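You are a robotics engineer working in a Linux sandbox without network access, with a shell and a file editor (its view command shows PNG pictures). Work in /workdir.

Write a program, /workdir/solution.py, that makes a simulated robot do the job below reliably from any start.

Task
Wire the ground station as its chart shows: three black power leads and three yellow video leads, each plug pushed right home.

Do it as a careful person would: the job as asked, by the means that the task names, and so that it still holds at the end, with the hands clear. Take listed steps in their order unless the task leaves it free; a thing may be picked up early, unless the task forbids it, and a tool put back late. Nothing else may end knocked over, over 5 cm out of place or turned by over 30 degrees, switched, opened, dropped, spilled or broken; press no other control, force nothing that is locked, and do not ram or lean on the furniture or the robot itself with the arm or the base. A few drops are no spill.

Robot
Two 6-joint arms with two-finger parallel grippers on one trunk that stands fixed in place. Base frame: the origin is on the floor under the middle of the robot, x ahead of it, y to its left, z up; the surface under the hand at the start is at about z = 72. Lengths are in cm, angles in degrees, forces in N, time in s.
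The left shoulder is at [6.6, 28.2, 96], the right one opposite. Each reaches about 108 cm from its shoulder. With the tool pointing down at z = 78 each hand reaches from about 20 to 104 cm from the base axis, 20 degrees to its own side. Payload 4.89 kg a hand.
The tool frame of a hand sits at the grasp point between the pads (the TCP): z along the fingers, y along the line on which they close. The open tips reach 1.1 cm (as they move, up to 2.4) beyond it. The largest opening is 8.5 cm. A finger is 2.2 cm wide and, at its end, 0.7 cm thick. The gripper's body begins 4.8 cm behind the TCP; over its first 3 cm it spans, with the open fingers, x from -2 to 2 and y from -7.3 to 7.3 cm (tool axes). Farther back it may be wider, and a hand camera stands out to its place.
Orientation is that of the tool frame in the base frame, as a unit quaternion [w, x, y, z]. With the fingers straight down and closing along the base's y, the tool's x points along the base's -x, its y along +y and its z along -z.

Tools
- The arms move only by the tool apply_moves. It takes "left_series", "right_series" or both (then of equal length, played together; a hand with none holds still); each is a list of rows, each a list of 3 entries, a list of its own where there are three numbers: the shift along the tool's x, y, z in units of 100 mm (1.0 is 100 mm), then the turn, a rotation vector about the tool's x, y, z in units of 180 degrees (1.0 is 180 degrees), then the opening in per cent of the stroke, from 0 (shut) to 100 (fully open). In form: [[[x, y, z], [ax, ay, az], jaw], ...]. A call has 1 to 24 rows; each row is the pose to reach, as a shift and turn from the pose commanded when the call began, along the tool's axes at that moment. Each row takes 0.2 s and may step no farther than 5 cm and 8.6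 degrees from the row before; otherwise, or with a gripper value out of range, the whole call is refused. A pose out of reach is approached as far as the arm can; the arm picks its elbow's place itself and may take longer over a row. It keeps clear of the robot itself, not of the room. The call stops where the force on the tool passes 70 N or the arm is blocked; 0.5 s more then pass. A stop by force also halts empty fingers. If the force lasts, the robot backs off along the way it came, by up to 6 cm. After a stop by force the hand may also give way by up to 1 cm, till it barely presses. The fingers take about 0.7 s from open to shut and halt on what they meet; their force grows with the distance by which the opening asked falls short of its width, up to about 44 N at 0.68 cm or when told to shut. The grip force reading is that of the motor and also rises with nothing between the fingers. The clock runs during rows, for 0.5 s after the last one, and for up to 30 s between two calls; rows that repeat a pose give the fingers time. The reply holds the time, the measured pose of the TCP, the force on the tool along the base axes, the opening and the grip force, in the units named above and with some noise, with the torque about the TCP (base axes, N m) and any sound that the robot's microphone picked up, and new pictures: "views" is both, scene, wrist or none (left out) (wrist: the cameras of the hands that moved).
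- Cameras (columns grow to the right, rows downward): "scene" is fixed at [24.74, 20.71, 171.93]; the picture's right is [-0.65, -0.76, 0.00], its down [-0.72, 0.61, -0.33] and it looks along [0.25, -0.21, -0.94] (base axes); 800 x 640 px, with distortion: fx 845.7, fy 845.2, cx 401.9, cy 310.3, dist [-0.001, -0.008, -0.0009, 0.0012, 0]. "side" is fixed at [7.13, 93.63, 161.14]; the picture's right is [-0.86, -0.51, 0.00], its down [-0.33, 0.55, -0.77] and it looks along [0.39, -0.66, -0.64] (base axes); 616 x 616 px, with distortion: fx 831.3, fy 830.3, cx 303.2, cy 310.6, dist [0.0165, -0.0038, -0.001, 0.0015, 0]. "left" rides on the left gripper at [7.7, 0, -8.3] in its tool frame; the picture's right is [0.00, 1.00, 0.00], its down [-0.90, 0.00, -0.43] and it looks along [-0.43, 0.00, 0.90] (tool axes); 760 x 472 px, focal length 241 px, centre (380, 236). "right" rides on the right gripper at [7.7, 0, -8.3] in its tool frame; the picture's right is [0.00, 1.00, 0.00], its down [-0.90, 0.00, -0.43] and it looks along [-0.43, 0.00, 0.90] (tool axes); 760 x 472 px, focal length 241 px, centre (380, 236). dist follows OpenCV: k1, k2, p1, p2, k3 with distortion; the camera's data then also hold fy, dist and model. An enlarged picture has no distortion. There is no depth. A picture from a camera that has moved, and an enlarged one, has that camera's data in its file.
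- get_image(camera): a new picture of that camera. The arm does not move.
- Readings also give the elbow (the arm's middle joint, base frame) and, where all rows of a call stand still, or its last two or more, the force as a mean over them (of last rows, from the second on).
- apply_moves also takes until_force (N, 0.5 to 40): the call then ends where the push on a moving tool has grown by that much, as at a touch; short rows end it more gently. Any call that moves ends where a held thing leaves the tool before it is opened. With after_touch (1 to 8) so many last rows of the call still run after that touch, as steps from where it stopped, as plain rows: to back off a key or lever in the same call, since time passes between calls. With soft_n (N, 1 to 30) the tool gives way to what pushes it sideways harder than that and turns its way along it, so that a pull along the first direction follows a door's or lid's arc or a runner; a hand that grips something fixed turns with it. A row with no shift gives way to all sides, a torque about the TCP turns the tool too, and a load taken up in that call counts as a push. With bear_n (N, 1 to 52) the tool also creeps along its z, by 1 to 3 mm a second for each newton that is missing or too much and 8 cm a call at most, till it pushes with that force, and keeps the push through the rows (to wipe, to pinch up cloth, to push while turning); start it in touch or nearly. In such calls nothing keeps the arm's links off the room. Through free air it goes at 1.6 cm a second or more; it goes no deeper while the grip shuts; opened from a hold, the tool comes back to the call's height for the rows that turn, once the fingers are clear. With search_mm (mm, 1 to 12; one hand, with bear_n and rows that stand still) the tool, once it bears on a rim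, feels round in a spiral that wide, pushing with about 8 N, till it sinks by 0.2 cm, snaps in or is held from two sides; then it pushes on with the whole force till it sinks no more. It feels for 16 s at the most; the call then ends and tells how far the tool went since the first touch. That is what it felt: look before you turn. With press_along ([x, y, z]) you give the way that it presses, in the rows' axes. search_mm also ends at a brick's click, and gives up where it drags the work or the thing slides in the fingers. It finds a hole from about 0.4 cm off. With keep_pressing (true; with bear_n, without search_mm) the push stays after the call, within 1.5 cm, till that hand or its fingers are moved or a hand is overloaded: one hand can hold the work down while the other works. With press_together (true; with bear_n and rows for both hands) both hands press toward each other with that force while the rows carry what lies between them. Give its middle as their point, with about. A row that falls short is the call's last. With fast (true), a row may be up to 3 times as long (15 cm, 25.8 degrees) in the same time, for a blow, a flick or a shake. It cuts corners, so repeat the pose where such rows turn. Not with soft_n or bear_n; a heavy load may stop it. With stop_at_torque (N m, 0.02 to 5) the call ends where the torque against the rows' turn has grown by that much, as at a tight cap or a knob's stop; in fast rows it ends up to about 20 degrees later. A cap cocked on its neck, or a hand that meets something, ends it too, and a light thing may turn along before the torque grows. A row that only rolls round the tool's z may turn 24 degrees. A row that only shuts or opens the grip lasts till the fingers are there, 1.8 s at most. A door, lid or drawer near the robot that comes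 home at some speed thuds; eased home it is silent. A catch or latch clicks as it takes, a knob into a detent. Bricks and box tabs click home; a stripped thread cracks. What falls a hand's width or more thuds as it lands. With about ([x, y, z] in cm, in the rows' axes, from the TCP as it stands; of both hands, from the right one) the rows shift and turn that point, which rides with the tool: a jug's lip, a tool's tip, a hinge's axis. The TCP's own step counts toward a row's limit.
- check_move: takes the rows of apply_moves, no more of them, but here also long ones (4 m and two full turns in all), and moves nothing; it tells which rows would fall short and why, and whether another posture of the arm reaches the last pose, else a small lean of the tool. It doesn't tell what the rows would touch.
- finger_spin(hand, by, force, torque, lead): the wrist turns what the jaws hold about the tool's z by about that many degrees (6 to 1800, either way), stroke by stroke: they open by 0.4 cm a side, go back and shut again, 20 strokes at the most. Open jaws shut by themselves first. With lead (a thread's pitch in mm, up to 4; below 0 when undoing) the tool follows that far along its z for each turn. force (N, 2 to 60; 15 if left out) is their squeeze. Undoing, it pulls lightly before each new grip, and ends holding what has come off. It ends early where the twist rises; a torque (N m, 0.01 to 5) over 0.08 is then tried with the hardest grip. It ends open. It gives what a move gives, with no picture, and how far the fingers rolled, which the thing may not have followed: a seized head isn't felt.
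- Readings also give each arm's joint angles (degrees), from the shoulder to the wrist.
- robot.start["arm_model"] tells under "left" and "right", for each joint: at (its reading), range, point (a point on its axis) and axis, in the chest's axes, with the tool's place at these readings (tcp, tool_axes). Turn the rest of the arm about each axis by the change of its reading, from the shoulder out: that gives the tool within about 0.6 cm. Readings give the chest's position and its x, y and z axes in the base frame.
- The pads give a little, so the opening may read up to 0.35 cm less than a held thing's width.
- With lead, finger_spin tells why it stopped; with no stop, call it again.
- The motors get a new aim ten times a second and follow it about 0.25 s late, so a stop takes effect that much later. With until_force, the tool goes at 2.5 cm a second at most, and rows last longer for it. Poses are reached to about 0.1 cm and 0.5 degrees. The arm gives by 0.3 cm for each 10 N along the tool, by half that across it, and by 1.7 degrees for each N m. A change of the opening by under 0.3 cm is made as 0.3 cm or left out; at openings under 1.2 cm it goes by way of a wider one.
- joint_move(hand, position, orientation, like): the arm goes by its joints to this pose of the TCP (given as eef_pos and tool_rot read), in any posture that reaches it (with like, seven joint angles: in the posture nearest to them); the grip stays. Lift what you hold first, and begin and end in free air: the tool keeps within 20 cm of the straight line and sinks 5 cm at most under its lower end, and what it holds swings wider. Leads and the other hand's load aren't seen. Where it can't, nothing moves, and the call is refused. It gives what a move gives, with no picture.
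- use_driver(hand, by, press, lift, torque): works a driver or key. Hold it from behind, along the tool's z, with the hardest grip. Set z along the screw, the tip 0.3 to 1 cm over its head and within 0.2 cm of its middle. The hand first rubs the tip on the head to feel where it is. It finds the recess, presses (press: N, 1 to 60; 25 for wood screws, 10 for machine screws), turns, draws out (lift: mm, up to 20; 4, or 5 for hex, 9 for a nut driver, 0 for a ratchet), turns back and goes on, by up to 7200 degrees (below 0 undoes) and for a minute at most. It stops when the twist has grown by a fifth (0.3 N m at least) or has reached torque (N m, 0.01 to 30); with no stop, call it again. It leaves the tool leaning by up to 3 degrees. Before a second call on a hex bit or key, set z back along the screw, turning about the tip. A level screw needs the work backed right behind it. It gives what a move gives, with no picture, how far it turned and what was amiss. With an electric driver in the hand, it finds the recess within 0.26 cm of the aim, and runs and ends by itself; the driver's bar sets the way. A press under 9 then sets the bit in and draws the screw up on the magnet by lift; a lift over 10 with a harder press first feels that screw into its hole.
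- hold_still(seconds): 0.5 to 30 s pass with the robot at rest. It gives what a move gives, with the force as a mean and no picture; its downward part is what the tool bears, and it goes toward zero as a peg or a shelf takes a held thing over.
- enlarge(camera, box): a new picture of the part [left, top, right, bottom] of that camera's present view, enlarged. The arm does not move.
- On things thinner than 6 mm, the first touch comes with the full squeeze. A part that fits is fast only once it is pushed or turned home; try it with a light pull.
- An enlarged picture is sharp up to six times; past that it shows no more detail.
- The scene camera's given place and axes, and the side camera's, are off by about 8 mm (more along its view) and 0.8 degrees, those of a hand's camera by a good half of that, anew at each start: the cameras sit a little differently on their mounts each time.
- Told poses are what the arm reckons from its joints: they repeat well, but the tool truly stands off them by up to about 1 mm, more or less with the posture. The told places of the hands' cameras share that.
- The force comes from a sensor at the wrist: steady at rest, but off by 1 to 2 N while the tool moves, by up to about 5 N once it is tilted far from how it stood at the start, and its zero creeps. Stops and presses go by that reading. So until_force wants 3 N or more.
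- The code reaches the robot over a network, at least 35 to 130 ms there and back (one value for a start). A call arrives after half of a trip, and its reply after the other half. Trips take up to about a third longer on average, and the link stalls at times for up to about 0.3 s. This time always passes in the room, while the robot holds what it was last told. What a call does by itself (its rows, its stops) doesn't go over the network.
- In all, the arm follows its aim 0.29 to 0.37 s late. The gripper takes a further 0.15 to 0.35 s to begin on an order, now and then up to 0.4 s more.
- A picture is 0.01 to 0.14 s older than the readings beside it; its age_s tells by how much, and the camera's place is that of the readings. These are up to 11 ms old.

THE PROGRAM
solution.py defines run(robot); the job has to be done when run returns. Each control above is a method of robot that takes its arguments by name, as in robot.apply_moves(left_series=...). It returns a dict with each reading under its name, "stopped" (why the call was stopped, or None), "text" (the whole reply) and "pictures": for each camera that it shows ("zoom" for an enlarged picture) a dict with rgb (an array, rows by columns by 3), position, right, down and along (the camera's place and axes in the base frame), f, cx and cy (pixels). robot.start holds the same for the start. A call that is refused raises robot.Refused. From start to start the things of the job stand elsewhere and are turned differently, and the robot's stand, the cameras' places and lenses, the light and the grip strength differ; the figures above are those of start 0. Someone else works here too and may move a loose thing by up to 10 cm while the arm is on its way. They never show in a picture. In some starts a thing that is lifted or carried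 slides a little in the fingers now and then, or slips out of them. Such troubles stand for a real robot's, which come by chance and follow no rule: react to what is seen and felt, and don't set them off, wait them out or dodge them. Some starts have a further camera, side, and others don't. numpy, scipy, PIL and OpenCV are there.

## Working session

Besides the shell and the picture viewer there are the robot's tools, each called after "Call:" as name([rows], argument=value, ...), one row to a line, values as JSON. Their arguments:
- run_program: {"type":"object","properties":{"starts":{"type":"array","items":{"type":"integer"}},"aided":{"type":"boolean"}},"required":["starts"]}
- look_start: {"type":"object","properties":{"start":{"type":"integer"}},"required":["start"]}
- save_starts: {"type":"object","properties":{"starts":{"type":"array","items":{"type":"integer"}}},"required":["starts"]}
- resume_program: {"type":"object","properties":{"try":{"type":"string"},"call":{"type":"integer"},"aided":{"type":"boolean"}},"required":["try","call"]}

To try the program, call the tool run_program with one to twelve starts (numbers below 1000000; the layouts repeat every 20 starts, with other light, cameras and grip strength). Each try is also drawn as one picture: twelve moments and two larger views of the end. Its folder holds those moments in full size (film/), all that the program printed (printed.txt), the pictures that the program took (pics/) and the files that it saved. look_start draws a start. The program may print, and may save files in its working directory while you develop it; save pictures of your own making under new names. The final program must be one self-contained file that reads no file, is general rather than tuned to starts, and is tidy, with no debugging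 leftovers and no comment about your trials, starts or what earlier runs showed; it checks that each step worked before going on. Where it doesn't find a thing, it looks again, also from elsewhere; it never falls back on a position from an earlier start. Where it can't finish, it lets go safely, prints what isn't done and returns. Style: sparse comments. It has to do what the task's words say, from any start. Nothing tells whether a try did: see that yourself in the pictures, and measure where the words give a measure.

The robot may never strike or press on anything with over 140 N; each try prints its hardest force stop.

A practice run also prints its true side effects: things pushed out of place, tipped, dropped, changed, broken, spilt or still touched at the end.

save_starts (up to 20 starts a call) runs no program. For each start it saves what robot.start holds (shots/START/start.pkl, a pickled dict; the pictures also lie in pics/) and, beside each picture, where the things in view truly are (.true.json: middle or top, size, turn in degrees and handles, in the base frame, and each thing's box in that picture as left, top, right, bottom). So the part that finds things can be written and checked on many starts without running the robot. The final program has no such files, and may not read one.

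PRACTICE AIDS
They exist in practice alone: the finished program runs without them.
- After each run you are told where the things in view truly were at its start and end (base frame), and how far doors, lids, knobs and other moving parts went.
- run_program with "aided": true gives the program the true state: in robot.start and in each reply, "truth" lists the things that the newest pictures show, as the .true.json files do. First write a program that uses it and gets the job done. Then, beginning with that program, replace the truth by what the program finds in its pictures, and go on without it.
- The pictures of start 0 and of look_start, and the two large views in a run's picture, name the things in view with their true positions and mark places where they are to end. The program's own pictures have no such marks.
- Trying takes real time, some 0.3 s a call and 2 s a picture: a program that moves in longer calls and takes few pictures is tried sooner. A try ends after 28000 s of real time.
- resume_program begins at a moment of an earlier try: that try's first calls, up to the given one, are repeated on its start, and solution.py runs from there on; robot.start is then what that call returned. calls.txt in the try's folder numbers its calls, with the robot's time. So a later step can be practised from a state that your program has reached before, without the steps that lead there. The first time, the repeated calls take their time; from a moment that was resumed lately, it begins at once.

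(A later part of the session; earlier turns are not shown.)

```bash
cd /workdir/dev && ls -la . parts && cat build.sh && cat parts/a_head.py parts/b_view.py
```

```text
.:
total 15560
drwxr-xr-x 3 agent agent    4096 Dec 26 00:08 .
drwxr-xr-x 8 agent agent    4096 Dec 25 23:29 ..
-rwxr-xr-x 1 agent agent     410 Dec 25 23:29 build.sh
-rw-r--r-- 1 agent agent    8513 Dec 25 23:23 c_plug_old.py
-rw-r--r-- 1 agent agent    2790 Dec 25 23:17 common.py
-rw-r--r-- 1 agent agent     672 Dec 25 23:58 e1.py
-rw-r--r-- 1 agent agent     635 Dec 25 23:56 fin.py
-rw-r--r-- 1 agent agent    2977 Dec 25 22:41 lib0.py
-rw-r--r-- 1 agent agent 2831182 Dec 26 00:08 m0.png
-rw-r--r-- 1 agent agent 3837997 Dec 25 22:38 m1.png
-rw-r--r-- 1 agent agent 2988458 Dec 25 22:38 m2.png
-rw-r--r-- 1 agent agent 3109132 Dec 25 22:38 m3.png
-rw-r--r-- 1 agent agent 3038270 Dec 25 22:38 m4.png
-rw-r--r-- 1 agent agent     593 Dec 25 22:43 mo.py
-rw-r--r-- 1 agent agent     746 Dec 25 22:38 mont.py
-rw-r--r-- 1 agent agent     620 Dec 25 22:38 mont2.py
-rw-r--r-- 1 agent agent     614 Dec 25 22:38 mont3.py
drwxr-xr-x 2 agent agent    4096 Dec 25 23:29 parts
-rw-r--r-- 1 agent agent    1137 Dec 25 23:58 res.py
-rw-r--r-- 1 agent agent     530 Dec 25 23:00 sh.py
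-rw-r--r-- 1 agent agent     429 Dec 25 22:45 t1.py
-rw-r--r-- 1 agent agent     589 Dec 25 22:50 t2.py
-rw-r--r-- 1 agent agent    1078 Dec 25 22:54 t3.py
-rw-r--r-- 1 agent agent    1386 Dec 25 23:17 t4.py
-rw-r--r-- 1 agent agent    1349 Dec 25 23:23 t5.py
-rw-r--r-- 1 agent agent     701 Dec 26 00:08 t6.py
-rw-r--r-- 1 agent agent    1670 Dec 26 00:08 t7.py
-rw-r--r-- 1 agent agent    1125 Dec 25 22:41 tri.py
-rw-r--r-- 1 agent agent    6076 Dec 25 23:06 x1.py
-rw-r--r-- 1 agent agent     614 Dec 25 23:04 x2.py

parts:
total 68
drwxr-xr-x 2 agent agent  4096 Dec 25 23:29 .
drwxr-xr-x 3 agent agent  4096 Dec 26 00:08 ..
-rw-r--r-- 1 agent agent  2334 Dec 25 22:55 a_head.py
-rw-r--r-- 1 agent agent  3352 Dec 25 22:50 b_view.py
-rw-r--r-- 1 agent agent  4574 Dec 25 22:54 c_board.py
-rw-r--r-- 1 agent agent 10252 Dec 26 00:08 c_plug.py
-rw-r--r-- 1 agent agent  5183 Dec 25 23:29 d_arms.py
-rw-r--r-- 1 agent agent 16896 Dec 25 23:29 e_job.py
-rw-r--r-- 1 agent agent  1924 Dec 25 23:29 z_rec.py
#!/bin/bash
cd /workdir/dev/parts
if [ "$1" = final ]; then cat a_head.py b_view.py c_board.py c_plug.py d_arms.py e_job.py | grep -v '#DEV' > /workdir/solution.py
else cat a_head.py b_view.py c_board.py c_plug.py d_arms.py e_job.py z_rec.py | sed 's/print(f"{names\[/dev("TROUBLE", trouble); print(f"{names[/' > /workdir/solution.py; fi
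python -m py_compile /workdir/solution.py && wc -l /workdir/solution.py
"""Wires the ground station with two hands.

Each lead is lifted off the table, both of its plugs are taken in the air as
they hang, and the plugs are then pushed home one after the other.
"""
import cv2
import numpy as np
from scipy import ndimage
from scipy.optimize import least_squares
from scipy.spatial.transform import Rotation

HANDS = ("left", "right")
SIDE = {"left": 1, "right": -1}
OTHER = {"left": "right", "right": "left"}
UP = np.array([0.0, 0.0, 1.0])

# Board frame: origin at the hub's 9 V socket, x to the back, y to the left.
SOCKETS = {
    "red VIDEO": (5.2, 21.0), "red 9 V": (0.2, 21.0),
    "blue VIDEO": (5.2, 13.0), "blue 5 V": (0.2, 13.0),
    "IN A": (6.3, 4.8), "IN B": (6.3, 0.0), "OUT": (6.3, -4.8),
    "hub 5 V": (0.0, 4.8), "hub 9 V": (0.0, 0.0), "hub 12 V": (0.0, -4.8),
    "monitor VIDEO": (0.4, -13.5), "monitor 12 V": (0.4, -19.5),
}
# The chart, back row first: kind of lead, left socket, right socket.
WIRING = (
    ("video", "blue VIDEO", "IN A"),
    ("video", "red VIDEO", "IN B"),
    ("video", "OUT", "monitor VIDEO"),
    ("power", "blue 5 V", "hub 5 V"),
    ("power", "red 9 V", "hub 9 V"),
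    ("power", "hub 12 V", "monitor 12 V"),
)
BOXES = {"red": (-3.2, 8.4, 18.0, 24.0), "blue": (-3.2, 8.4, 10.0, 16.0),
         "yellow": (3.2, 8.5, -7.2, 7.2)}
TABLE_Z = 72.0
PANEL_HEIGHT = 3.4

PLUG_RADIUS, BODY, RELIEF = 0.6, 2.6, 1.1
PIN = {"video": 1.3, "power": 0.9}
PIN_RADIUS = {"video": 0.16, "power": 0.26}
FINGER_TIP = 2.4
STROKE = 8.5


class Trouble(Exception):
    """A step did not work."""


def unit(v):
    v = np.asarray(v, float)
    return v / np.linalg.norm(v, axis=-1, keepdims=True)


def turn(vector):
    return Rotation.from_rotvec(vector).as_matrix()


def about_z(degrees):
    return turn(UP * np.radians(degrees))


def angle_between(a, b):
    return np.degrees(np.arccos(np.clip(unit(a) @ unit(b), -1, 1)))


def tool_axes(yaw, lean, axis=-UP):
    """The tool leans off `axis` to its camera's side, which at yaw 0 faces the robot."""
    out = about_z(yaw) @ [-1.0, 0.0, 0.0]
    out = unit(out - axis * (axis @ out))
    c, s = np.cos(np.radians(lean)), np.sin(np.radians(lean))
    x, z = axis * s + out * c, axis * c - out * s
    return np.stack([x, np.cross(z, x), z], 1)


def yaw_of(axes):
    return np.degrees(np.arctan2(-axes[0, 1], axes[1, 1]))


class View:
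    """A picture and the camera that took it."""

    def __init__(self, picture, mount=None):
        self.rgb = np.asarray(picture["rgb"])
        self.told_place = np.array(picture["position"], float)
        self.told_axes = np.stack([picture[k] for k in ("right", "down", "along")], 1).astype(float)
        self.focal = np.array([picture["f"], picture.get("fy", picture["f"])])
        self.centre = np.array([picture["cx"], picture["cy"]])
        self.dist = picture.get("dist")
        self.set_mount(np.zeros(6) if mount is None else mount)

    def set_mount(self, mount):
        self.place = self.told_place + self.told_axes @ mount[:3]
        self.axes = self.told_axes @ turn(mount[3:])

    def project(self, points):
        q = (np.asarray(points) - self.place) @ self.axes
        xy = q[..., :2] / np.maximum(q[..., 2:], 1e-3)
        if self.dist is not None:
            k1, k2, p1, p2, k3 = self.dist
            x, y = xy[..., 0], xy[..., 1]
            r2 = np.minimum(x * x + y * y, 1.5)
            k = 1 + r2 * (k1 + r2 * (k2 + r2 * k3))
            xy = np.stack([x * k + 2 * p1 * x * y + p2 * (r2 + 2 * x * x),
                           y * k + p1 * (r2 + 2 * y * y) + 2 * p2 * x * y], -1)
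        return xy * self.focal + self.centre - PIXEL_OFFSET

    def ray(self, pixel):
        return unit(self.axes @ np.append((pixel + PIXEL_OFFSET - self.centre) / self.focal, 1.0))

    def inside(self, pixels, margin=0):
        h, w = self.rgb.shape[:2]
        u, v = pixels[..., 0], pixels[..., 1]
        return (u >= margin) & (u <= w - 1 - margin) & (v >= margin) & (v <= h - 1 - margin)

    def warp(self, points):
        """Colours at a 2-d grid of points in space, and which of them are in the picture."""
        uv = np.clip(self.project(points), -10, 1e4).astype(np.float32)
        image = cv2.remap(self.rgb, uv[..., 0], uv[..., 1], cv2.INTER_LINEAR, borderMode=cv2.BORDER_REPLICATE)
        return image.astype(np.float32), self.inside(uv)


PIXEL_OFFSET = 0.5


class Frame:
    """A level frame: a place and a yaw."""

    def __init__(self, origin, yaw):
        self.origin, self.yaw = np.array(origin, float), float(yaw)
        self.axes = about_z(yaw)

    def at(self, x, y, z=0.0):
        return self.origin + np.stack(np.broadcast_arrays(x, y, z), -1) @ self.axes.T

    def local(self, point):
        return (point - self.origin) @ self.axes

    def grid(self, xs, ys, z=0.0):
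        return self.at(xs[:, None], ys[None, :], z)


def blur(image, sigma):
    return cv2.GaussianBlur(image, (0, 0), sigma)


def peak(score):
    """Place of a map's maximum, to a fraction of a cell."""
    i, j = np.unravel_index(np.argmax(score), score.shape)
    place = np.array([i, j], float)
    for k, line, n in ((0, score[:, j], i), (1, score[i], j)):
        if 0 < n < len(line) - 1:
            a, b, c = line[n - 1:n + 2]
            place[k] += 0.5 * (a - c) / min(a - 2 * b + c, -1e-12)
    return place


def hues(image):
    r, g, b = np.moveaxis(image, -1, 0)
    top = image.max(-1) + 15.0
    return {"red": np.clip((r - np.maximum(g, b)) / top * 4 - 0.8, 0, 1),
            "blue": np.clip((b - np.maximum(r, g)) / top * 6 - 0.6, 0, 1),
            "yellow": np.clip((np.minimum(r, g * 1.15) - b) / top * 5 - 1.5, 0, 1)
            * np.clip((g / (r + 5) - 0.58) * 10, 0, 1)}
```

```bash
cd /workdir/dev && cat parts/c_board.py parts/c_plug.py
```

```text
def guess_board(views):
    """Rough frame of the board, from the colours of its boxes."""
    cell = 0.5
    xs, ys = np.arange(15, 115, cell), np.arange(-70, 70, cell)
    points = Frame([0, 0, TABLE_Z + PANEL_HEIGHT], 0).grid(xs, ys)
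    maps = dict.fromkeys(BOXES, 0)
    for view in views:
        image, seen = view.warp(points)
        for colour, amount in hues(image).items():
            maps[colour] = maps[colour] + amount * seen / len(views)
    span = np.arange(-30, 30.1, cell)
    best = (-np.inf, None)
    for yaw in range(-45, 46, 3):
        local = Frame([0, 0, 0], -yaw).grid(span, span)
        score = 0
        for colour, (x0, x1, y0, y1) in BOXES.items():
            outside = np.maximum(np.maximum(x0 - local[..., 0], local[..., 0] - x1),
                                 np.maximum(y0 - local[..., 1], local[..., 1] - y1))
            box, rim = outside < 0, (outside > 1) & (outside < 4)
            kernel = (box / box.sum() - rim / rim.sum()).astype(np.float32)
            match = cv2.filter2D(maps[colour].astype(np.float32), -1, kernel, borderType=cv2.BORDER_CONSTANT)
            score = score + np.sqrt(np.maximum(match, 0)) / len(BOXES)
        if score.max() > best[0]:
            i, j = peak(score)
            best = (score.max(), Frame([xs[0] + i * cell, ys[0] + j * cell, TABLE_Z + PANEL_HEIGHT], yaw))
    return best


def ring_map(view, frame, x, y, reach, cell):
    """How much of the pattern round each place near (x, y) is a ring of a socket's size."""
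    pad = int(np.ceil(1.15 / cell))
    n = int(np.ceil(reach / cell))
    span = np.arange(-n - pad, n + pad + 1) * cell
    image, seen = view.warp(frame.grid(x + span, y + span))
    image = blur(np.log(image + 25), 0.06 / cell)
    gx, gy = (g / cell for g in np.gradient(image, axis=(0, 1)))
    energy = (gx * gx + gy * gy).mean(-1)
    dx, dy = np.mgrid[-pad:pad + 1, -pad:pad + 1] * cell
    radius = np.maximum(np.hypot(dx, dy), cell)
    round_part = total = 0
    for r in np.arange(0.62, 0.96, 0.08):
        ring = np.exp(-0.5 * ((radius - r) / 0.05) ** 2)
        ring /= ring.sum()
        outward = cv2.filter2D(gx, -1, ring * dx / radius) + cv2.filter2D(gy, -1, ring * dy / radius)
        round_part = round_part + (outward ** 2).mean(-1)
        total = total + cv2.filter2D(energy, -1, ring) + 0.01
    whole = ndimage.minimum_filter(seen, 2 * pad - 1)
    return (round_part / total * whole)[pad:-pad, pad:-pad]


def find_socket(view, frame, name, reach=0.5):
    """Centre of a socket near its place in the frame, or None."""
    cell = 0.04
    x, y = SOCKETS[name]
    score = ring_map(view, frame, x, y, reach, cell)
    offset = (peak(score) - len(score) // 2) * cell
    if score.max() < 0.4 or np.abs(offset).max() > reach - cell:
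        return None
    return frame.at(x + offset[0], y + offset[1])


def settle_board(view, frame, reach=2.5, swing=4):
    """Shifts and turns the frame to where the rings of all sockets agree."""
    cell = 0.1
    places = np.array(list(SOCKETS.values()))
    maps = [ndimage.maximum_filter(ring_map(view, frame, x, y, reach + 2, cell) ** 2, 3) for x, y in places]
    n, middle = int(reach / cell), len(maps[0]) // 2
    best = (-np.inf, None)
    for yaw in np.arange(-swing, swing + 0.1, 0.5):
        shifts = np.rint((places @ about_z(yaw)[:2, :2].T - places) / cell).astype(int) + middle
        score = blur(sum(m[i - n:i + n + 1, j - n:j + n + 1] for m, (i, j) in zip(maps, shifts)), 1)
        if score.max() > best[0]:
            best = (score.max(), Frame(frame.at(*(peak(score) - n) * cell), frame.yaw + yaw))
    return best[1]


def sight_sockets(view, frame, reach=0.5):
    found = {name: find_socket(view, frame, name, reach) for name in SOCKETS}
    return {name: view.project(p) for name, p in found.items() if p is not None}


def calibrate(views, sightings, frame):
    """Fits the board's frame and the hand camera's true mount to the sighted sockets."""
    def errors(v):
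        board = Frame(v[:3], v[3])
        out = []
        for view, seen in zip(views, sightings):
            view.set_mount(v[4:])
            for name, pixel in seen.items():
                out.append((view.project(board.at(*SOCKETS[name])) - pixel) * 241 / view.focal[0])
        return np.concatenate(out + [v[4:7] * 0.8, v[7:] * 50])

    start = np.concatenate([frame.origin, [frame.yaw], np.zeros(6)])
    fit = least_squares(errors, start, loss="soft_l1", f_scale=0.5, x_scale="jac")
    misfit = np.median(np.abs(errors(fit.x)[:-6]))
    return Frame(fit.x[:3], fit.x[3]), fit.x[4:], misfit




def outline_table():
    """A plug's outline: distance along it, radius, angle round it, end, and part."""
    rows = []
    for side, phi in enumerate((0.0, np.pi)):
        rows += [(s, PLUG_RADIUS, phi, 0, side) for s in np.linspace(-0.15, 0.25 - BODY, 7)]
        rows += [(-BODY - s, 0.4 - 0.12 * s, phi, 0, 2 + side) for s in (0.6, 0.8, 1.0)]
    for sign in (1, -1):
        rows += [(0.0, PLUG_RADIUS, np.arccos(sign * w), 1, 4) for w in (0.52, 0.64, 0.76)]
        rows += [(0.04 - BODY, 0.58, np.arccos(sign * 0.84), -1, 5)]
    return np.array(rows).T


ALONG, RADIUS, ROUND, END, PART = outline_table()
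PART_MEAN = np.stack([(PART == k) / np.sum(PART == k) for k in range(6)], 1)
# Weights of the two flanks, the two sides of the neck, the front rim, the rear rim and the pin.
WHOLE = np.array([0.17, 0.17, 0.11, 0.11, 0.22, 0.08, 0.14])
FRONT = np.array([0.1, 0.1, 0.0, 0.0, 0.8, 0.0, 0.0])
CORE = np.array([-0.45, -0.9, -1.3, -1.7, -2.2, -3.1])


def outline(shoulder, axis, eye):
    """Outline points and outward normals of plugs (n by 3) as seen from `eye`."""
    shoulder, axis = shoulder[:, None], axis[:, None]
    centre = shoulder + ALONG[:, None] * axis
    sight = unit(eye - centre)
    facing = np.sum(axis * sight, -1, keepdims=True)
    across = unit(np.cross(axis, sight))
    near, ahead = unit(sight - facing * axis), unit(axis - facing * sight)
    cos, sin = np.cos(ROUND)[:, None], (np.sin(ROUND) * END)[:, None]
    points = centre + RADIUS[:, None] * (cos * across - sin * np.sign(facing) * near)
    normals = cos * across * np.where(END[:, None] == 0, 1, np.abs(facing) + 0.05) + sin * ahead
    ray = unit(points - eye)
    return points, unit(normals - ray * np.sum(normals * ray, -1, keepdims=True))


class Sight:
    """A view made ready for finding one kind of lead."""

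    def __init__(self, view, kind):
        self.view = view
        image = blur(view.rgb.astype(np.float32), 0.6 + view.focal[0] / 1500)
        top = image.max(-1)
        if kind == "video":
            self.level = np.minimum(image[..., 0], 1.2 * image[..., 1]) - image[..., 2]
            self.tone = self.level / (top + 12) / 0.25
            self.fill = np.clip((self.tone - 0.6) * 1.6, 0, 1)
        else:
            self.level = -top
            self.tone = -np.log(top + 8) / 0.5
            self.fill = np.clip((0.72 - top / np.percentile(top, 90)) * 5, 0, 1)

    def sample(self, layer, points):
        uv = self.view.project(points)
        values = ndimage.map_coordinates(layer, [uv[..., 1], uv[..., 0]], order=1, mode="nearest")
        return values, self.view.inside(uv)

    def contrast(self, points, normals, gap, core=-np.inf):
        """The step in tone across edges whose inner side is about as strong as `core`."""
        inner, seen = self.sample(self.tone, points - gap * normals)
        outer = self.sample(self.tone, points + gap * normals)[0]
        return np.tanh(inner - outer) * seen * np.clip(1.6 + 1.4 * (inner - core), 0, 1)

    def score(self, shoulder, axis, gap=0.13, weight=WHOLE):
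        """How well plugs at these poses match the picture, 1 at best."""
        shoulder, axis = np.broadcast_arrays(np.atleast_2d(shoulder), np.atleast_2d(axis))
        line = shoulder[:, None] + CORE[:, None] * axis[:, None]
        fill, seen = self.sample(self.fill, line)
        core = np.median(self.sample(self.tone, line)[0], -1, keepdims=True)
        parts = self.contrast(*outline(shoulder, axis, self.view.place), gap, core) @ PART_MEAN
        pin = self.sample(self.tone, shoulder[:, None] + np.array([[0.5], [0.75]]) * axis[:, None])[0]
        parts = np.hstack([parts, np.tanh(core - pin).max(-1, keepdims=True)])
        return np.exp(np.log(0.1 + 0.9 * np.maximum(parts, 0)) @ weight) * (fill * seen).mean(-1)

    def edges(self, plug, reach):
        """The outline, the distance from each point to the picture's edge, and its trust."""
        points, normals = (a[0] for a in outline(plug.shoulder[None], plug.axis[None], self.view.place))
        steps = np.linspace(-1, 1, 41) * (reach + 0.04)
        line = points[:, None] + steps[:, None] * normals[:, None]
        drop, ratio = (-ndimage.gaussian_filter1d(self.sample(layer, line)[0], 1.5, order=1, mode="nearest")
                       for layer in (self.level, self.tone))
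        best = np.argmax(ratio * np.exp(-0.5 * (steps / reach) ** 2), 1)
        near = np.maximum(drop, 0) ** 4 * (np.abs(np.arange(41) - best[:, None]) <= 5) + 1e-12
        shift = near @ steps / near.sum(1)
        trust = np.maximum(self.contrast(points + shift[:, None] * normals, normals, 0.09), 0)
        return points, normals, shift, trust


class Plug:
    """The middle of the body's front face, and the way the pin points."""

    def __init__(self, shoulder, axis, score=0.0):
        self.shoulder, self.axis, self.score = np.array(shoulder, float), unit(axis), score
        self.middle = self.at(-BODY / 2)

    def at(self, along):
        return self.shoulder + along * self.axis

    def overlaps(self, other):
        along = np.linspace(-0.3, -BODY, 5)[:, None]
        return np.linalg.norm(self.at(along)[:, None] - other.at(along), axis=-1).min() < 0.75

    def carried(self, pose):
        return Plug(pose[0] + pose[1] @ self.shoulder, pose[1] @ self.axis, self.score)

    def within(self, pose):
        return Plug(pose[1].T @ (self.shoulder - pose[0]), pose[1].T @ self.axis, self.score)


def refine(plug, sights, shifts, swings, weight=WHOLE, reaches=(0.25, 0.18, 0.12, 0.08)):
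    """Fits the outline to the pictures' edges, moving the plug only in the given ways."""
    shifts, swings = (np.reshape(v, (-1, 3)) for v in (shifts, swings))
    for reach in reaches:
        rows, gaps, trusts = [], [], []
        for sight in sights:
            points, normals, shift, trust = sight.edges(plug, reach)
            lever = (points - plug.shoulder) @ plug.axis
            rows.append(np.hstack([normals @ shifts.T, normals @ swings.T * lever[:, None]]))
            gaps.append(shift)
            trusts.append(trust * (PART_MEAN @ weight[:-1] > 0))
        rows, gaps, trusts = np.vstack(rows), np.hstack(gaps), np.hstack(trusts)
        step = np.zeros(rows.shape[1])
        for spread in (1.0, 0.5, 0.25, 0.15):
            w = trusts / (1 + ((rows @ step - gaps) / (spread * reach)) ** 2)
            step = np.linalg.solve((rows.T * w) @ rows + 0.05 * np.eye(len(step)), (rows.T * w) @ gaps)
        plug = Plug(plug.shoulder + step[:len(shifts)] @ shifts, plug.axis + step[len(shifts):] @ swings)
    plug.score = float(np.mean([s.score(plug.shoulder, plug.axis, weight=weight)[0] for s in sights]))
    return plug


def best_matches(sights, middles, axes, count, apart):
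    """The best separate plugs, out of all these body middles and directions."""
    scores = np.array([np.mean([s.score(middles + axis * BODY / 2, axis, 0.19) for s in sights], 0) for axis in axes])
    best, found = scores.max(0), []
    while len(found) < count and best.size and best.max() > 0.3:
        i = np.argmax(best)
        axis = axes[np.argmax(scores[:, i])]
        found.append(Plug(middles[i] + axis * BODY / 2, axis))
        best[np.linalg.norm(middles - middles[i], axis=1) < apart] = 0
    return found


def hanging_plug(sights, middle, reach=5.5):
    """The plug that hangs near `middle`, seen from two or more sides."""
    span = np.arange(-reach, reach, 0.22)
    places = middle + np.stack(np.meshgrid(span, span, span[np.abs(span) < 4.5]), -1).reshape(-1, 3)
    rating = np.zeros(len(places))
    for sight in sights:
        across = unit(np.cross(UP, middle - sight.view.place))
        probes = np.array([[0, 0], [0, 0.8], [0, -0.8], [0.3, 0], [-0.3, 0]]) @ [across, UP]
        for probe in probes:
            fill, seen = sight.sample(sight.fill, places + probe)
            keep = fill * seen > 0.2
            places, rating = places[keep], rating[keep]
        for side in (across, -across):
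            for rise in (-0.7, 0, 0.7):
                rating += sight.contrast(places + UP * rise + side * PLUG_RADIUS, side, 0.27)
    places = places[np.argsort(-rating)[:1500]]
    axes = [-UP] + [unit(about_z(a) @ [0.17, 0, -1]) for a in range(0, 360, 60)]
    found = [refine(p, sights, np.eye(3), np.eye(3)[:2]) for p in best_matches(sights, places, axes, 8, 0.5)]
    return max(found, key=lambda p: p.score, default=None)


def lying_plugs(sight, places):
    """Plugs that lie level, within a regular grid of places."""
    cell = np.linalg.norm(places[1, 0] - places[0, 0])
    fill, seen = sight.sample(sight.fill, places)
    tone = sight.sample(sight.tone, places)[0].astype(np.float32)
    thick = cv2.erode(tone, disc(0.33 / cell))
    wide = cv2.morphologyEx(tone, cv2.MORPH_OPEN, disc(1.6 / cell))
    ray = (places - sight.view.place) @ sight.view.axes
    clear_of_fingers = ray[..., 1] < 0.06 * ray[..., 2]
    rating = (thick - wide) * (seen & clear_of_fingers & (fill > 0.2))
    order = np.argsort(-rating, axis=None)[:1500]
    places = places.reshape(-1, 3)[order[rating.ravel()[order] > 0.3]]
    axes = [about_z(a)[:, 0] for a in range(0, 360, 12)]
    found = [refine(p, [sight], np.eye(3)[:2], np.cross(UP, p.axis), reaches=(0.18, 0.12, 0.1))
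             for p in best_matches([sight], places, axes, 20, 0.65)]
    plugs = []
    for plug in sorted(found, key=lambda p: -p.score):
        if plug.score > 0.45 and not any(plug.overlaps(p) for p in plugs):
            plugs.append(plug)
    return plugs


def crowding(plug, sights):
    """How much of the room that the fingers need beside a lying plug is taken."""
    cell = 0.1
    along, across = np.mgrid[-30:31, -40:41] * cell
    places = plug.middle - 0.3 * UP + along[..., None] * plug.axis + across[..., None] * np.cross(UP, plug.axis)
    taken = 0
    for sight in sights:
        tone = sight.sample(sight.tone, places)[0].astype(np.float32)
        thin = cv2.morphologyEx(tone, cv2.MORPH_TOPHAT, disc(1.3 / cell))
        taken = np.maximum(taken, np.clip(thin * 1.5 - 1, 0, 1))
    return taken[(np.abs(along) < 1.3) & (np.abs(across) > 0.9) & (np.abs(across) < 2.2)].mean()


def disc(radius):
    n = int(radius)
    return (np.hypot(*np.mgrid[-n:n + 1, -n:n + 1]) <= radius).astype(np.uint8)
```

```bash
cd /workdir/dev && cat parts/d_arms.py parts/e_job.py parts/z_rec.py
```

```text
class Arms:
    """Moves the hands by poses in the base frame."""

    def __init__(self, robot):
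        self.robot = robot
        self.reply = robot.start
        self.opening = {h: min(STROKE, self.width(h)) for h in HANDS}
        self.mount = {h: np.zeros(6) for h in HANDS}
        self.heard = ""

    def call(self, control, **arguments):
        self.reply = getattr(self.robot, control)(**arguments)
        self.heard += str(self.reply.get("heard", "")) + " "

    def pose(self, hand):
        w, x, y, z = self.reply[hand + "_tool_rot"]
        return np.array(self.reply[hand + "_eef_pos"], float), Rotation.from_quat([x, y, z, w]).as_matrix()

    def width(self, hand):
        return self.reply[hand + "_gripper_width"]

    def row(self, hand, base, pose):
        shift = base[1].T @ (pose[0] - base[0]) / 10
        spin = Rotation.from_matrix(base[1].T @ pose[1]).as_rotvec() / np.pi
        return [shift.tolist(), spin.tolist(), float(np.clip(self.opening[hand] / STROKE * 100, 0, 100))]

    def play(self, tracks, **options):
        """Runs the hands through equally long lists of poses; False if that was stopped."""
        base = {h: self.pose(h) for h in tracks}
        length = len(next(iter(tracks.values())))
        for first in range(0, length, 24):
            part = {h: track[first:first + 24] for h, track in tracks.items()}
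            series = {h + "_series": [self.row(h, base[h], pose) for pose in part[h]] for h in part}
            self.call("apply_moves", **series, **options)
            if self.reply["stopped"]:
                return False
            base = {h: part[h][-1] for h in part}
        return True

    def plan(self, goals, speed):
        curves = {h: Curve([self.pose(h)] + list(poses)) for h, poses in goals.items()}
        for count in range(1, 400):
            s = np.arange(count + 1) / count
            s = s - 0.6 * np.sin(2 * np.pi * s) / (2 * np.pi)
            tracks = {h: [curve.at(t) for t in s] for h, curve in curves.items()}
            if all(small_steps(track, speed * 0.2) for track in tracks.values()):
                break
        return {h: track[1:] for h, track in tracks.items()}

    def move(self, goals, speed=22.0):
        """Takes each hand smoothly through its list of poses, all in step."""
        if not self.play(self.plan(goals, speed)):
            raise Trouble(self.reply["stopped"])
        for hand, poses in goals.items():
            if np.linalg.norm(self.pose(hand)[0] - poses[-1][0]) > 1.5:
                raise Trouble(f"the {hand} hand fell short of its goal")

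    def go(self, hand, *poses, speed=22.0):
        self.move({hand: poses}, speed)

    def feel(self, hand, pose, force):
        """A slow move that ends at a touch; True if the way was free."""
        return self.play(self.plan({hand: [pose]}, 3.0), until_force=force)

    def push_down(self, hand, force, search):
        """Feels round for a hole and pushes into it."""
        pose = self.pose(hand)
        self.play({hand: [pose] * 3}, bear_n=force, search_mm=search, press_along=(pose[1].T @ -UP).tolist())

    def grip(self, hand, opening):
        self.opening[hand] = opening
        self.play({hand: [self.pose(hand)]})

    def wait(self, seconds):
        self.call("hold_still", seconds=seconds)

    def look(self, camera):
        return View(self.robot.get_image(camera=camera)["pictures"][camera], self.mount.get(camera))

    def zoom(self, hand, point, factor):
        """An enlarged picture of the hand's camera round a point."""
        place, axes = self.pose(hand)
        q = (axes.T @ (point - place) - CAMERA_PLACE) @ CAMERA_AXES
        half = CAMERA_SIZE / 2 / factor
        middle = np.clip(CAMERA_SIZE / 2 + CAMERA_FOCAL * q[:2] / max(q[2], 1), half, CAMERA_SIZE - half)
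        box = [int(round(v)) for v in (*(middle - half), *(middle + half))]
        return View(self.robot.enlarge(camera=hand, box=box)["pictures"]["zoom"], self.mount[hand])


CAMERA_PLACE = np.array([7.75, 0.0, -8.3])
CAMERA_AXES = np.array([[0.0, 1.0, 0.0], [-0.902, 0.0, -0.431], [-0.431, 0.0, 0.902]]).T
CAMERA_SIZE = np.array([760.0, 472.0])
CAMERA_FOCAL = 241.3


class Curve:
    """Poses joined by straight lines; the yaw never passes through a half turn."""

    def __init__(self, poses):
        self.places = [np.asarray(p, float) for p, _ in poses]
        self.yaws = [yaw_of(axes) for _, axes in poses]
        self.tilts = [about_z(-yaw) @ axes for yaw, (_, axes) in zip(self.yaws, poses)]
        self.spins = [Rotation.from_matrix(a.T @ b).as_rotvec() for a, b in zip(self.tilts, self.tilts[1:])]

    def at(self, t):
        t = np.clip(t, 0, 1) * len(self.spins)
        i = min(int(t), len(self.spins) - 1)
        t -= i
        yaw = self.yaws[i] + t * (self.yaws[i + 1] - self.yaws[i])
        return (self.places[i] + t * (self.places[i + 1] - self.places[i]),
                about_z(yaw) @ self.tilts[i] @ turn(self.spins[i] * t))


def small_steps(track, longest):
    least_trace = 1 + 2 * np.cos(np.radians(8.2))
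    return all(np.linalg.norm(b[0] - a[0]) <= longest and np.sum(a[1] * b[1]) >= least_trace
               for a, b in zip(track, track[1:]))




LEAN = 30.0
# A well taken plug, in the tool frame: it leans off the fingers and stands clear of their tips.
GRASP = Plug([0.75, 0.0, 3.18], [np.sin(np.radians(LEAN)), 0.0, np.cos(np.radians(LEAN))])
HANG = 28.3
SPOT = (-15.0, 0.0, 2.5)
BOARD_FRONT = -4.5
PUSH = 36


class Job:
    def __init__(self, robot):
        self.arms = Arms(robot)
        self.board = None
        self.boards = {}
        self.held = dict.fromkeys(HANDS)
        self.seated = set()
        self.missed = []

    def axes(self, hand, out, lean=LEAN, axis=-UP):
        """Tool axes with the camera turned `out` degrees to the hand's own side."""
        return tool_axes(self.board.yaw - SIDE[hand] * out, lean, axis)

    def holding(self, hand, shoulder, out, plug=GRASP, axis=-UP, back=0.0):
        """The pose that puts a plug in the hand at `shoulder`, pointing along `axis`."""
        axes = self.axes(hand, out, np.degrees(np.arctan2(plug.axis[0], plug.axis[2])), axis)
        return shoulder - axes @ (plug.shoulder + [0, 0, back]), axes

    def raised(self, hand, height):
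        place, axes = self.arms.pose(hand)
        return place + UP * max(0.0, self.board.origin[2] + height - place[2]), axes

    def socket(self, hand, name):
        return self.boards[hand].at(*SOCKETS[name])

    def holds(self, hand):
        return self.arms.opening[hand] == 0 and self.arms.width(hand) > 0.2

    def park(self, *hands):
        goals = {}
        for hand in hands:
            home = self.board.at(-18, SIDE[hand] * 45, 30), self.axes(hand, 0, 0)
            if np.linalg.norm(self.arms.pose(hand)[0] - home[0]) > 2:
                goals[hand] = [self.raised(hand, 18), home]
        if goals:
            self.arms.move(goals)

    def release(self, hand, opening):
        self.held[hand] = None
        self.arms.grip(hand, opening)
        place, axes = self.arms.pose(hand)
        self.arms.go(hand, (place - 5.5 * axes[:, 2], axes))

    def find_board(self):
        pictures = self.arms.robot.start["pictures"]
        score, self.board = guess_board([View(pictures[c]) for c in ("scene",) + HANDS])
        if score < 0.5:
            self.park(*HANDS)
            score, self.board = guess_board([self.arms.look(c) for c in ("scene",) + HANDS])
        self.park(*HANDS)
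        for hand in HANDS:
            self.survey(hand)

    def survey(self, hand):
        """Measures the board and the camera's mount, in this hand's own reckoning."""
        views, sightings = [], []
        for _ in range(3):
            for out, lean, distance in ((0, 0, 16), (70, 10, 16), (45, 35, 16), (0, 35, 9), (-45, 35, 16), (-70, 10, 16)):
                axes = self.axes(hand, out, lean)
                self.arms.go(hand, (self.board.at(1, SIDE[hand] * 2) - axes @ [5.2, 0, distance], axes))
                view = self.arms.look(hand)
                seen = sight_sockets(view, settle_board(view, self.board))
                if len(seen) >= 4:
                    views.append(view)
                    sightings.append(seen)
            if len(views) >= 4:
                board, mount, misfit = calibrate(views, sightings, self.board)
                dev('survey', hand, [len(s) for s in sightings], board.origin, board.yaw, misfit)  #DEV
                if misfit < 0.4:
                    self.board = self.boards[hand] = board
                    self.arms.mount[hand] = mount
                    note('cal', mount=self.arms.mount, boards={h: (b.origin, b.yaw) for h, b in self.boards.items()})  #DEV
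                    return self.park(hand)
            self.board = guess_board(views + [self.arms.look("scene")])[1]
        raise Trouble("the sockets were not found")

    def plugs_on_table(self, hand, kind, view, xs, ys):
        """Lying plugs, each with how good it is to pick, the best first."""
        board = self.boards[hand]
        sights = {k: Sight(view, k) for k in PIN}
        rated = []
        for plug in lying_plugs(sights[kind], board.grid(xs, ys, PLUG_RADIUS - PANEL_HEIGHT)):
            forward = abs(plug.axis @ board.axes[:, 0])
            fingers = board.local(plug.middle)[0] + 1.2 * forward + 2.1 * np.sqrt(1 - forward ** 2)
            failures = sum(np.linalg.norm(plug.middle - p) < 1.2 for p in self.missed)
            merit = plug.score - 1.5 * crowding(plug, sights.values()) - 0.25 * failures
            rated.append((merit - np.clip(fingers - BOARD_FRONT + 0.3, 0, 1), plug))
        dev('table', [(round(m, 2), round(p.score, 2), board.local(p.middle)[:2]) for m, p in sorted(rated, key=lambda r: -r[0])[:6]])  #DEV
        return sorted(rated, key=lambda r: -r[0])

    def choose_plug(self, kind):
        hand = "left" if kind == "video" else "right"
        self.park(OTHER[hand])
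        self.arms.opening[hand] = 5.0
        rated = []
        for y, factor in ((-5, 2.0), (12, 1.7), (-22, 1.5), (30, 1.3)):
            y *= SIDE[hand]
            self.arms.go(hand, self.raised(hand, 18), (self.board.at(-8, y, 22), self.axes(hand, 0, -10)))
            view = self.arms.zoom(hand, self.board.at(-16, y, -PANEL_HEIGHT), factor)
            rated += self.plugs_on_table(hand, kind, view, np.arange(-29, BOARD_FRONT, 0.2), y + np.arange(-30, 30, 0.2))
            if rated and max(r[0] for r in rated) > 0.55:
                break
        if not rated:
            raise Trouble(f"no {kind} plug is in view")
        return max(rated, key=lambda r: r[0])[1]

    def pick(self, kind):
        """Takes a lead by one plug, just as that lies."""
        arms = self.arms
        rough = self.choose_plug(kind)
        self.missed.append(rough.middle)
        hand = "right" if rough.axis[1] < 0 else "left"
        self.park(OTHER[hand])

        def over(plug, height):
            place = plug.middle + UP * (FINGER_TIP - 0.3 + height)
            return place, tool_axes(np.degrees(np.arctan2(-plug.axis[1], -plug.axis[0])), 0)

        arms.opening[hand] = 5.0
        arms.go(hand, self.raised(hand, 18), over(rough, 12))
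        x, y, _ = self.boards[hand].local(rough.middle)
        span = np.arange(-5, 5, 0.15)
        rated = self.plugs_on_table(hand, kind, arms.zoom(hand, rough.middle, 3), x + span, y + span)
        near = [p for _, p in rated if np.linalg.norm(p.middle - rough.middle) < 1.3 and p.axis @ rough.axis > 0.7]
        if not near:
            raise Trouble("the plug is not where it was seen")
        plug = near[0]
        arms.opening[hand] = 2.3
        arms.go(hand, over(plug, 5))
        arms.go(hand, over(plug, 2), speed=12)
        arms.feel(hand, over(plug, 0), 6)
        if arms.pose(hand)[0][2] > over(plug, 0.25)[0][2]:
            raise Trouble("something lies under the fingers")
        arms.grip(hand, 0)
        dev('picked', hand, plug.middle, arms.width(hand))  #DEV
        if not 0.9 < arms.width(hand) < 1.45 + 0.1 * len(self.missed):
            self.release(hand, 2.6)
            raise Trouble("the fingers did not close on one plug")
        self.missed = []

    def dangling(self, hand):
        """The pose at which the lead's other plug hangs at the hand-over spot."""
        spot = self.board.at(*SPOT)
        if self.held[hand] is None:
            axes = self.axes(hand, 60)
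            return spot + UP * 32 - axes @ [-3, 0, 1.8], axes
        return self.holding(hand, spot + UP * 26.5, 60)

    def hand_over(self, holder, kind):
        """Lifts the lead clear and takes its free plug with the other hand."""
        arms, taker = self.arms, OTHER[holder]
        self.park(taker)
        arms.go(holder, self.raised(holder, 40), speed=16)
        place, axes = self.dangling(holder)
        arms.opening[taker] = 5.0
        arms.move({holder: [(place + UP * 5, axes), (place, axes)],
                   taker: [self.holding(taker, self.board.at(*SPOT), 100, back=back) for back in (22, 12)]})
        self.take(taker, kind)

    def side_by_side(self):
        self.arms.move({h: [self.raised(h, 14), self.holding(h, self.board.at(SPOT[0], SIDE[h] * 10, 18), 70)]
                        for h in HANDS}, 18)

    def retake(self, hand, kind):
        """Lets this hand's plug hang from the other hand, and takes it anew."""
        holder = OTHER[hand]
        self.side_by_side()
        self.arms.move({holder: [self.dangling(holder)],
                        hand: [self.holding(hand, self.board.at(SPOT[0], SIDE[hand] * 2, SPOT[2] + 2), 70)]}, 16)
        self.release(hand, 5.0)
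        self.take(hand, kind)

    def watch(self, hand, kind, middle, reach):
        sights = []
        for out in (120, 90, 60):
            self.arms.go(hand, self.holding(hand, middle - UP * BODY / 2, out, back=reach + 2.5))
            if not sights:
                self.arms.wait(2.0)
            sights.append(Sight(self.arms.zoom(hand, middle, 12 / reach), kind))
        plug = hanging_plug(sights, middle, reach)
        if plug is not None: dev('hanging', hand, self.board.local(plug.shoulder), plug.axis, [s.score(plug.shoulder, plug.axis)[0] for s in sights])  #DEV
        if plug is not None: note('hanging', shoulder=plug.shoulder, axis=plug.axis, middle=middle, reach=reach, kind=kind)  #DEV
        return sights, plug

    def take(self, hand, kind):
        """Takes the hanging plug so that it can be pushed in."""
        arms, spot = self.arms, self.board.at(*SPOT)
        for rise, reach in ((1.3, 5.5), (1.3, 7.0), (8.0, 7.0)):
            sights, plug = self.watch(hand, kind, spot + UP * rise, reach)
            if not self.holds(OTHER[hand]):
                raise Trouble("the lead slipped")
            if plug is None or plug.score < 0.45 or plug.axis[2] > -0.8:
                continue
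            arms.go(hand, *(self.holding(hand, plug.shoulder, 60, axis=plug.axis, back=b) for b in (4, 0)), speed=12)
            sights.append(Sight(arms.zoom(hand, plug.middle, 4), kind))
            plug = refine(plug, sights, np.eye(3), np.eye(3)[:2])
            close = refine(plug, sights[-1:], arms.pose(hand)[1][:, :2].T, [], reaches=(0.4, 0.25, 0.12))
            dev('close', plug.within(arms.pose(hand)).shoulder - GRASP.shoulder, sights[-1].score(plug.shoulder, plug.axis), close.shoulder - plug.shoulder, close.score)  #DEV
            if close.score < 0.25 or np.linalg.norm(close.shoulder - plug.shoulder) > 0.5:
                arms.go(hand, self.holding(hand, plug.shoulder, 60, axis=plug.axis, back=7))
                continue
            arms.go(hand, self.holding(hand, plug.shoulder, 60, axis=plug.axis))
            arms.grip(hand, 0)
            if abs(arms.width(hand) - 2 * PLUG_RADIUS) < 0.2:
                self.held[hand] = GRASP
                self.check_grasp(hand, kind, arms.zoom(hand, plug.middle, 4))  #DEV
                return
            self.release(hand, 5.0)
        self.lay_down()
        raise Trouble("the hanging plug could not be taken")

    def check_grasp(self, hand, kind, view):
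        """Follows a plug that has slid along the fingers."""
        pose = self.arms.pose(hand)
        plug, sight = self.held[hand].carried(pose), Sight(view, kind)
        slides = np.arange(-1.0, 1.5, 0.05)
        scores = sight.score(plug.shoulder + slides[:, None] * plug.axis, plug.axis, 0.1, FRONT)
        plug = refine(Plug(plug.at(slides[np.argmax(scores)]), plug.axis), [sight],
                      [plug.axis, pose[1][:, 1]], [], FRONT, (0.12, 0.08))
        dev('grasp', hand, plug.within(pose).shoulder - GRASP.shoulder, plug.score, self.arms.width(hand))  #DEV
        if plug.score > 0.4:
            self.held[hand] = plug.within(pose)

    def aside(self, hand, socket):
        """Where a hand waits with its plug while the other one works at `socket`."""
        return self.holding(hand, socket + self.board.axes @ [-2, SIDE[hand] * 19, 13], 50)

    def seat(self, hand, kind, name):
        """Pushes the held plug home, lets go of it and parks the hand."""
        arms, socket = self.arms, self.socket(hand, name)

        def above(height, short=0.0):
            shoulder = socket + self.board.axes @ [-short, 0, PIN[kind] + height]
            return self.holding(hand, shoulder, 12, self.held[hand])

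        arms.go(hand, above(9, 2), speed=16)
        for search in (5, 9, 12):
            arms.go(hand, above(4, 1), above(1.2), speed=12)
            view = arms.zoom(hand, socket + UP * 2, 3.2)
            self.check_grasp(hand, kind, view)
            seen = find_socket(view, self.boards[hand], name)
            dev('socket', name, None if seen is None else seen - socket)  #DEV
            if seen is not None and np.linalg.norm(seen - socket) < 0.35:
                socket = seen
            arms.go(hand, above(0.15), speed=10)
            arms.heard = ""
            arms.push_down(hand, PUSH, search)
            end = self.held[hand].carried(arms.pose(hand)).shoulder - socket
            dev('pushed', end, arms.heard)  #DEV
            if "snap" in arms.heard:
                self.seated.add(name)
                self.release(hand, 2.8)
                arms.zoom(hand, socket + UP * 2, 3)  #DEV
                return self.park(hand)
            place, axes = arms.pose(hand)
            arms.go(hand, (place + UP * 2.5, axes), speed=8)
        self.held[hand] = None
        raise Trouble(f"the plug did not go into {name}")

    def unplug(self, hand, name):
        arms, socket = self.arms, self.socket(hand, name)
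        arms.opening[hand] = 2.8
        arms.go(hand, self.holding(hand, socket + UP * 10, 12, back=8))
        arms.go(hand, *(self.holding(hand, socket, 12, back=b) for b in (7, 3, 0)), speed=10)
        arms.grip(hand, 0)
        self.seated.discard(name)
        self.held[hand] = GRASP
        arms.go(hand, self.holding(hand, socket + UP * 3, 12), speed=4)
        arms.go(hand, self.raised(hand, 14), speed=14)

    def lay_down(self):
        """Puts whatever the hands hold on the table in front of the board."""
        holders = [h for h in HANDS if self.holds(h)]
        self.park(*(h for h in HANDS if h not in holders))
        if len(holders) == 2:
            self.side_by_side()
        goals = {}
        for hand in holders:
            y = np.clip(self.board.local(self.arms.pose(hand)[0])[1], -18, 18)
            goals[hand] = [self.raised(hand, 14)] + [
                self.holding(hand, self.board.at(-12, y + SIDE[hand] * 2, z), 70) for z in (10, 2 - PANEL_HEIGHT)]
        if goals:
            self.arms.move(goals, 14)
        for hand in holders:
            self.release(hand, 4.0)
        self.park(*HANDS)

    def advance(self, kind, names):
        """Does the next step for one lead, from whatever state it is in."""
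        for hand in HANDS:
            if not self.holds(hand) or abs(self.arms.width(hand) - 2 * PLUG_RADIUS) > 0.25:
                self.held[hand] = None
        holders = [h for h in HANDS if self.holds(h)]
        loose = [h for h in HANDS if names[h] not in self.seated]
        poor = [h for h in loose if self.held[h] is None]
        if len(loose) == 1:
            hand, other = loose[0], OTHER[loose[0]]
            if not poor:
                self.park(other)
                return self.seat(hand, kind, names[hand])
            if holders:
                self.arms.go(hand, self.raised(hand, 12), self.aside(hand, self.socket(other, names[other])), speed=14)
            else:
                self.park(hand)
            self.unplug(other, names[other])
        elif not holders:
            self.pick(kind)
        elif len(holders) == 1:
            self.hand_over(holders[0], kind)
        elif poor:
            self.retake(poor[0], kind)
        else:
            first = "right" if SOCKETS[names["left"]][1] > 5 else "left"
            socket = self.socket(first, names[first])
            self.side_by_side()
            self.arms.move({first: [self.holding(first, socket + self.board.axes @ [-2, 0, 12], 12)],
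                            OTHER[first]: [self.aside(OTHER[first], socket)]}, 16)
            self.seat(first, kind, names[first])

    def wire(self, kind, names):
        troubles = 0
        while not self.seated.issuperset(names.values()) and troubles < 10:
            try:
                self.advance(kind, names)
            except Trouble as trouble:
                troubles += 1
                print(f"{names['left']} to {names['right']}: {trouble}")
                self.arms.wait(1.0)
        self.lay_down()


def run(robot):
    robot = Rec(robot)  #DEV
    job = Job(robot)
    try:
        job.find_board()
        for kind, left, right in WIRING:
            dev('LEAD', kind, left, right)  #DEV
            job.wire(kind, {"left": left, "right": right})
            job.arms.look("scene")  #DEV
    except (Trouble, robot.Refused) as trouble:
        print("Stopped:", trouble)
    for kind, left, right in WIRING:
        if not job.seated.issuperset((left, right)):
            print(f"Not done: the {kind} lead from {left} to {right}.")


import pickle as _pk, time as _time, sys as _sys
_REC=[None]; _T0=_time.time()
def _fmt(v):
    if isinstance(v,np.ndarray): return '['+' '.join('%.2f'%x for x in v.ravel())+']'
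    if isinstance(v,(float,np.floating)): return '%.2f'%v
    if isinstance(v,(list,tuple)): return '('+', '.join(_fmt(x) for x in v)+')'
    return str(v)
def dev(*a):
    r=_REC[0]; r.log.write('%4d t=%5.0f r=%4.0f '%(r.n,r.t,_time.time()-_T0)+' '.join(_fmt(v) for v in a)+'\n'); r.log.flush()
def note(name,**kw): _REC[0].note(name,**kw)
class Rec:
    def __init__(s, robot):
        _REC[0]=s; s.r=robot; s.start=robot.start; s.Refused=robot.Refused; s.n=0; s.t=0; s.tag=''; s.f=open('rec.pkl','wb'); s.log=open('log.txt','w'); s.put('start',{},robot.start)
    def put(s,name,kw,r):
        d={k:v for k,v in r.items() if k!='pictures'}
        d['pictures']={c:{**p,'rgb':cv2.imencode('.jpg',np.asarray(p['rgb']),[cv2.IMWRITE_JPEG_QUALITY,97,cv2.IMWRITE_JPEG_SAMPLING_FACTOR,cv2.IMWRITE_JPEG_SAMPLING_FACTOR_444])[1]} for c,p in r.get('pictures',{}).items()}
        _pk.dump((s.n,s.tag,name,kw,d),s.f); s.f.flush()
    def note(s,name,**kw): _pk.dump((s.n,s.tag,'note:'+name,kw,{'pictures':{}}),s.f); s.f.flush()
    def __getattr__(s,name):
        fn=getattr(s.r,name)
        def call(**kw):
            f=_sys._getframe(1); tag=''
            while f and not tag:
                if type(f.f_locals.get('self')).__name__=='Job': tag=f.f_code.co_name
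                f=f.f_back
            s.tag=tag
            r=fn(**kw); s.n+=1; s.t=r.get('t',s.t); s.put(name,kw,r)
            extra=[l for l in r['text'].split('\n') if not l.startswith(('left_','right_','chest','t:','left joints','right joints')) and l.strip()]
            if extra and name not in('get_image','enlarge'): dev('   [%s]'%tag,' | '.join(e.replace('; the commanded pose is now the measured one','')[:110] for e in extra))
            return r
        return call
```

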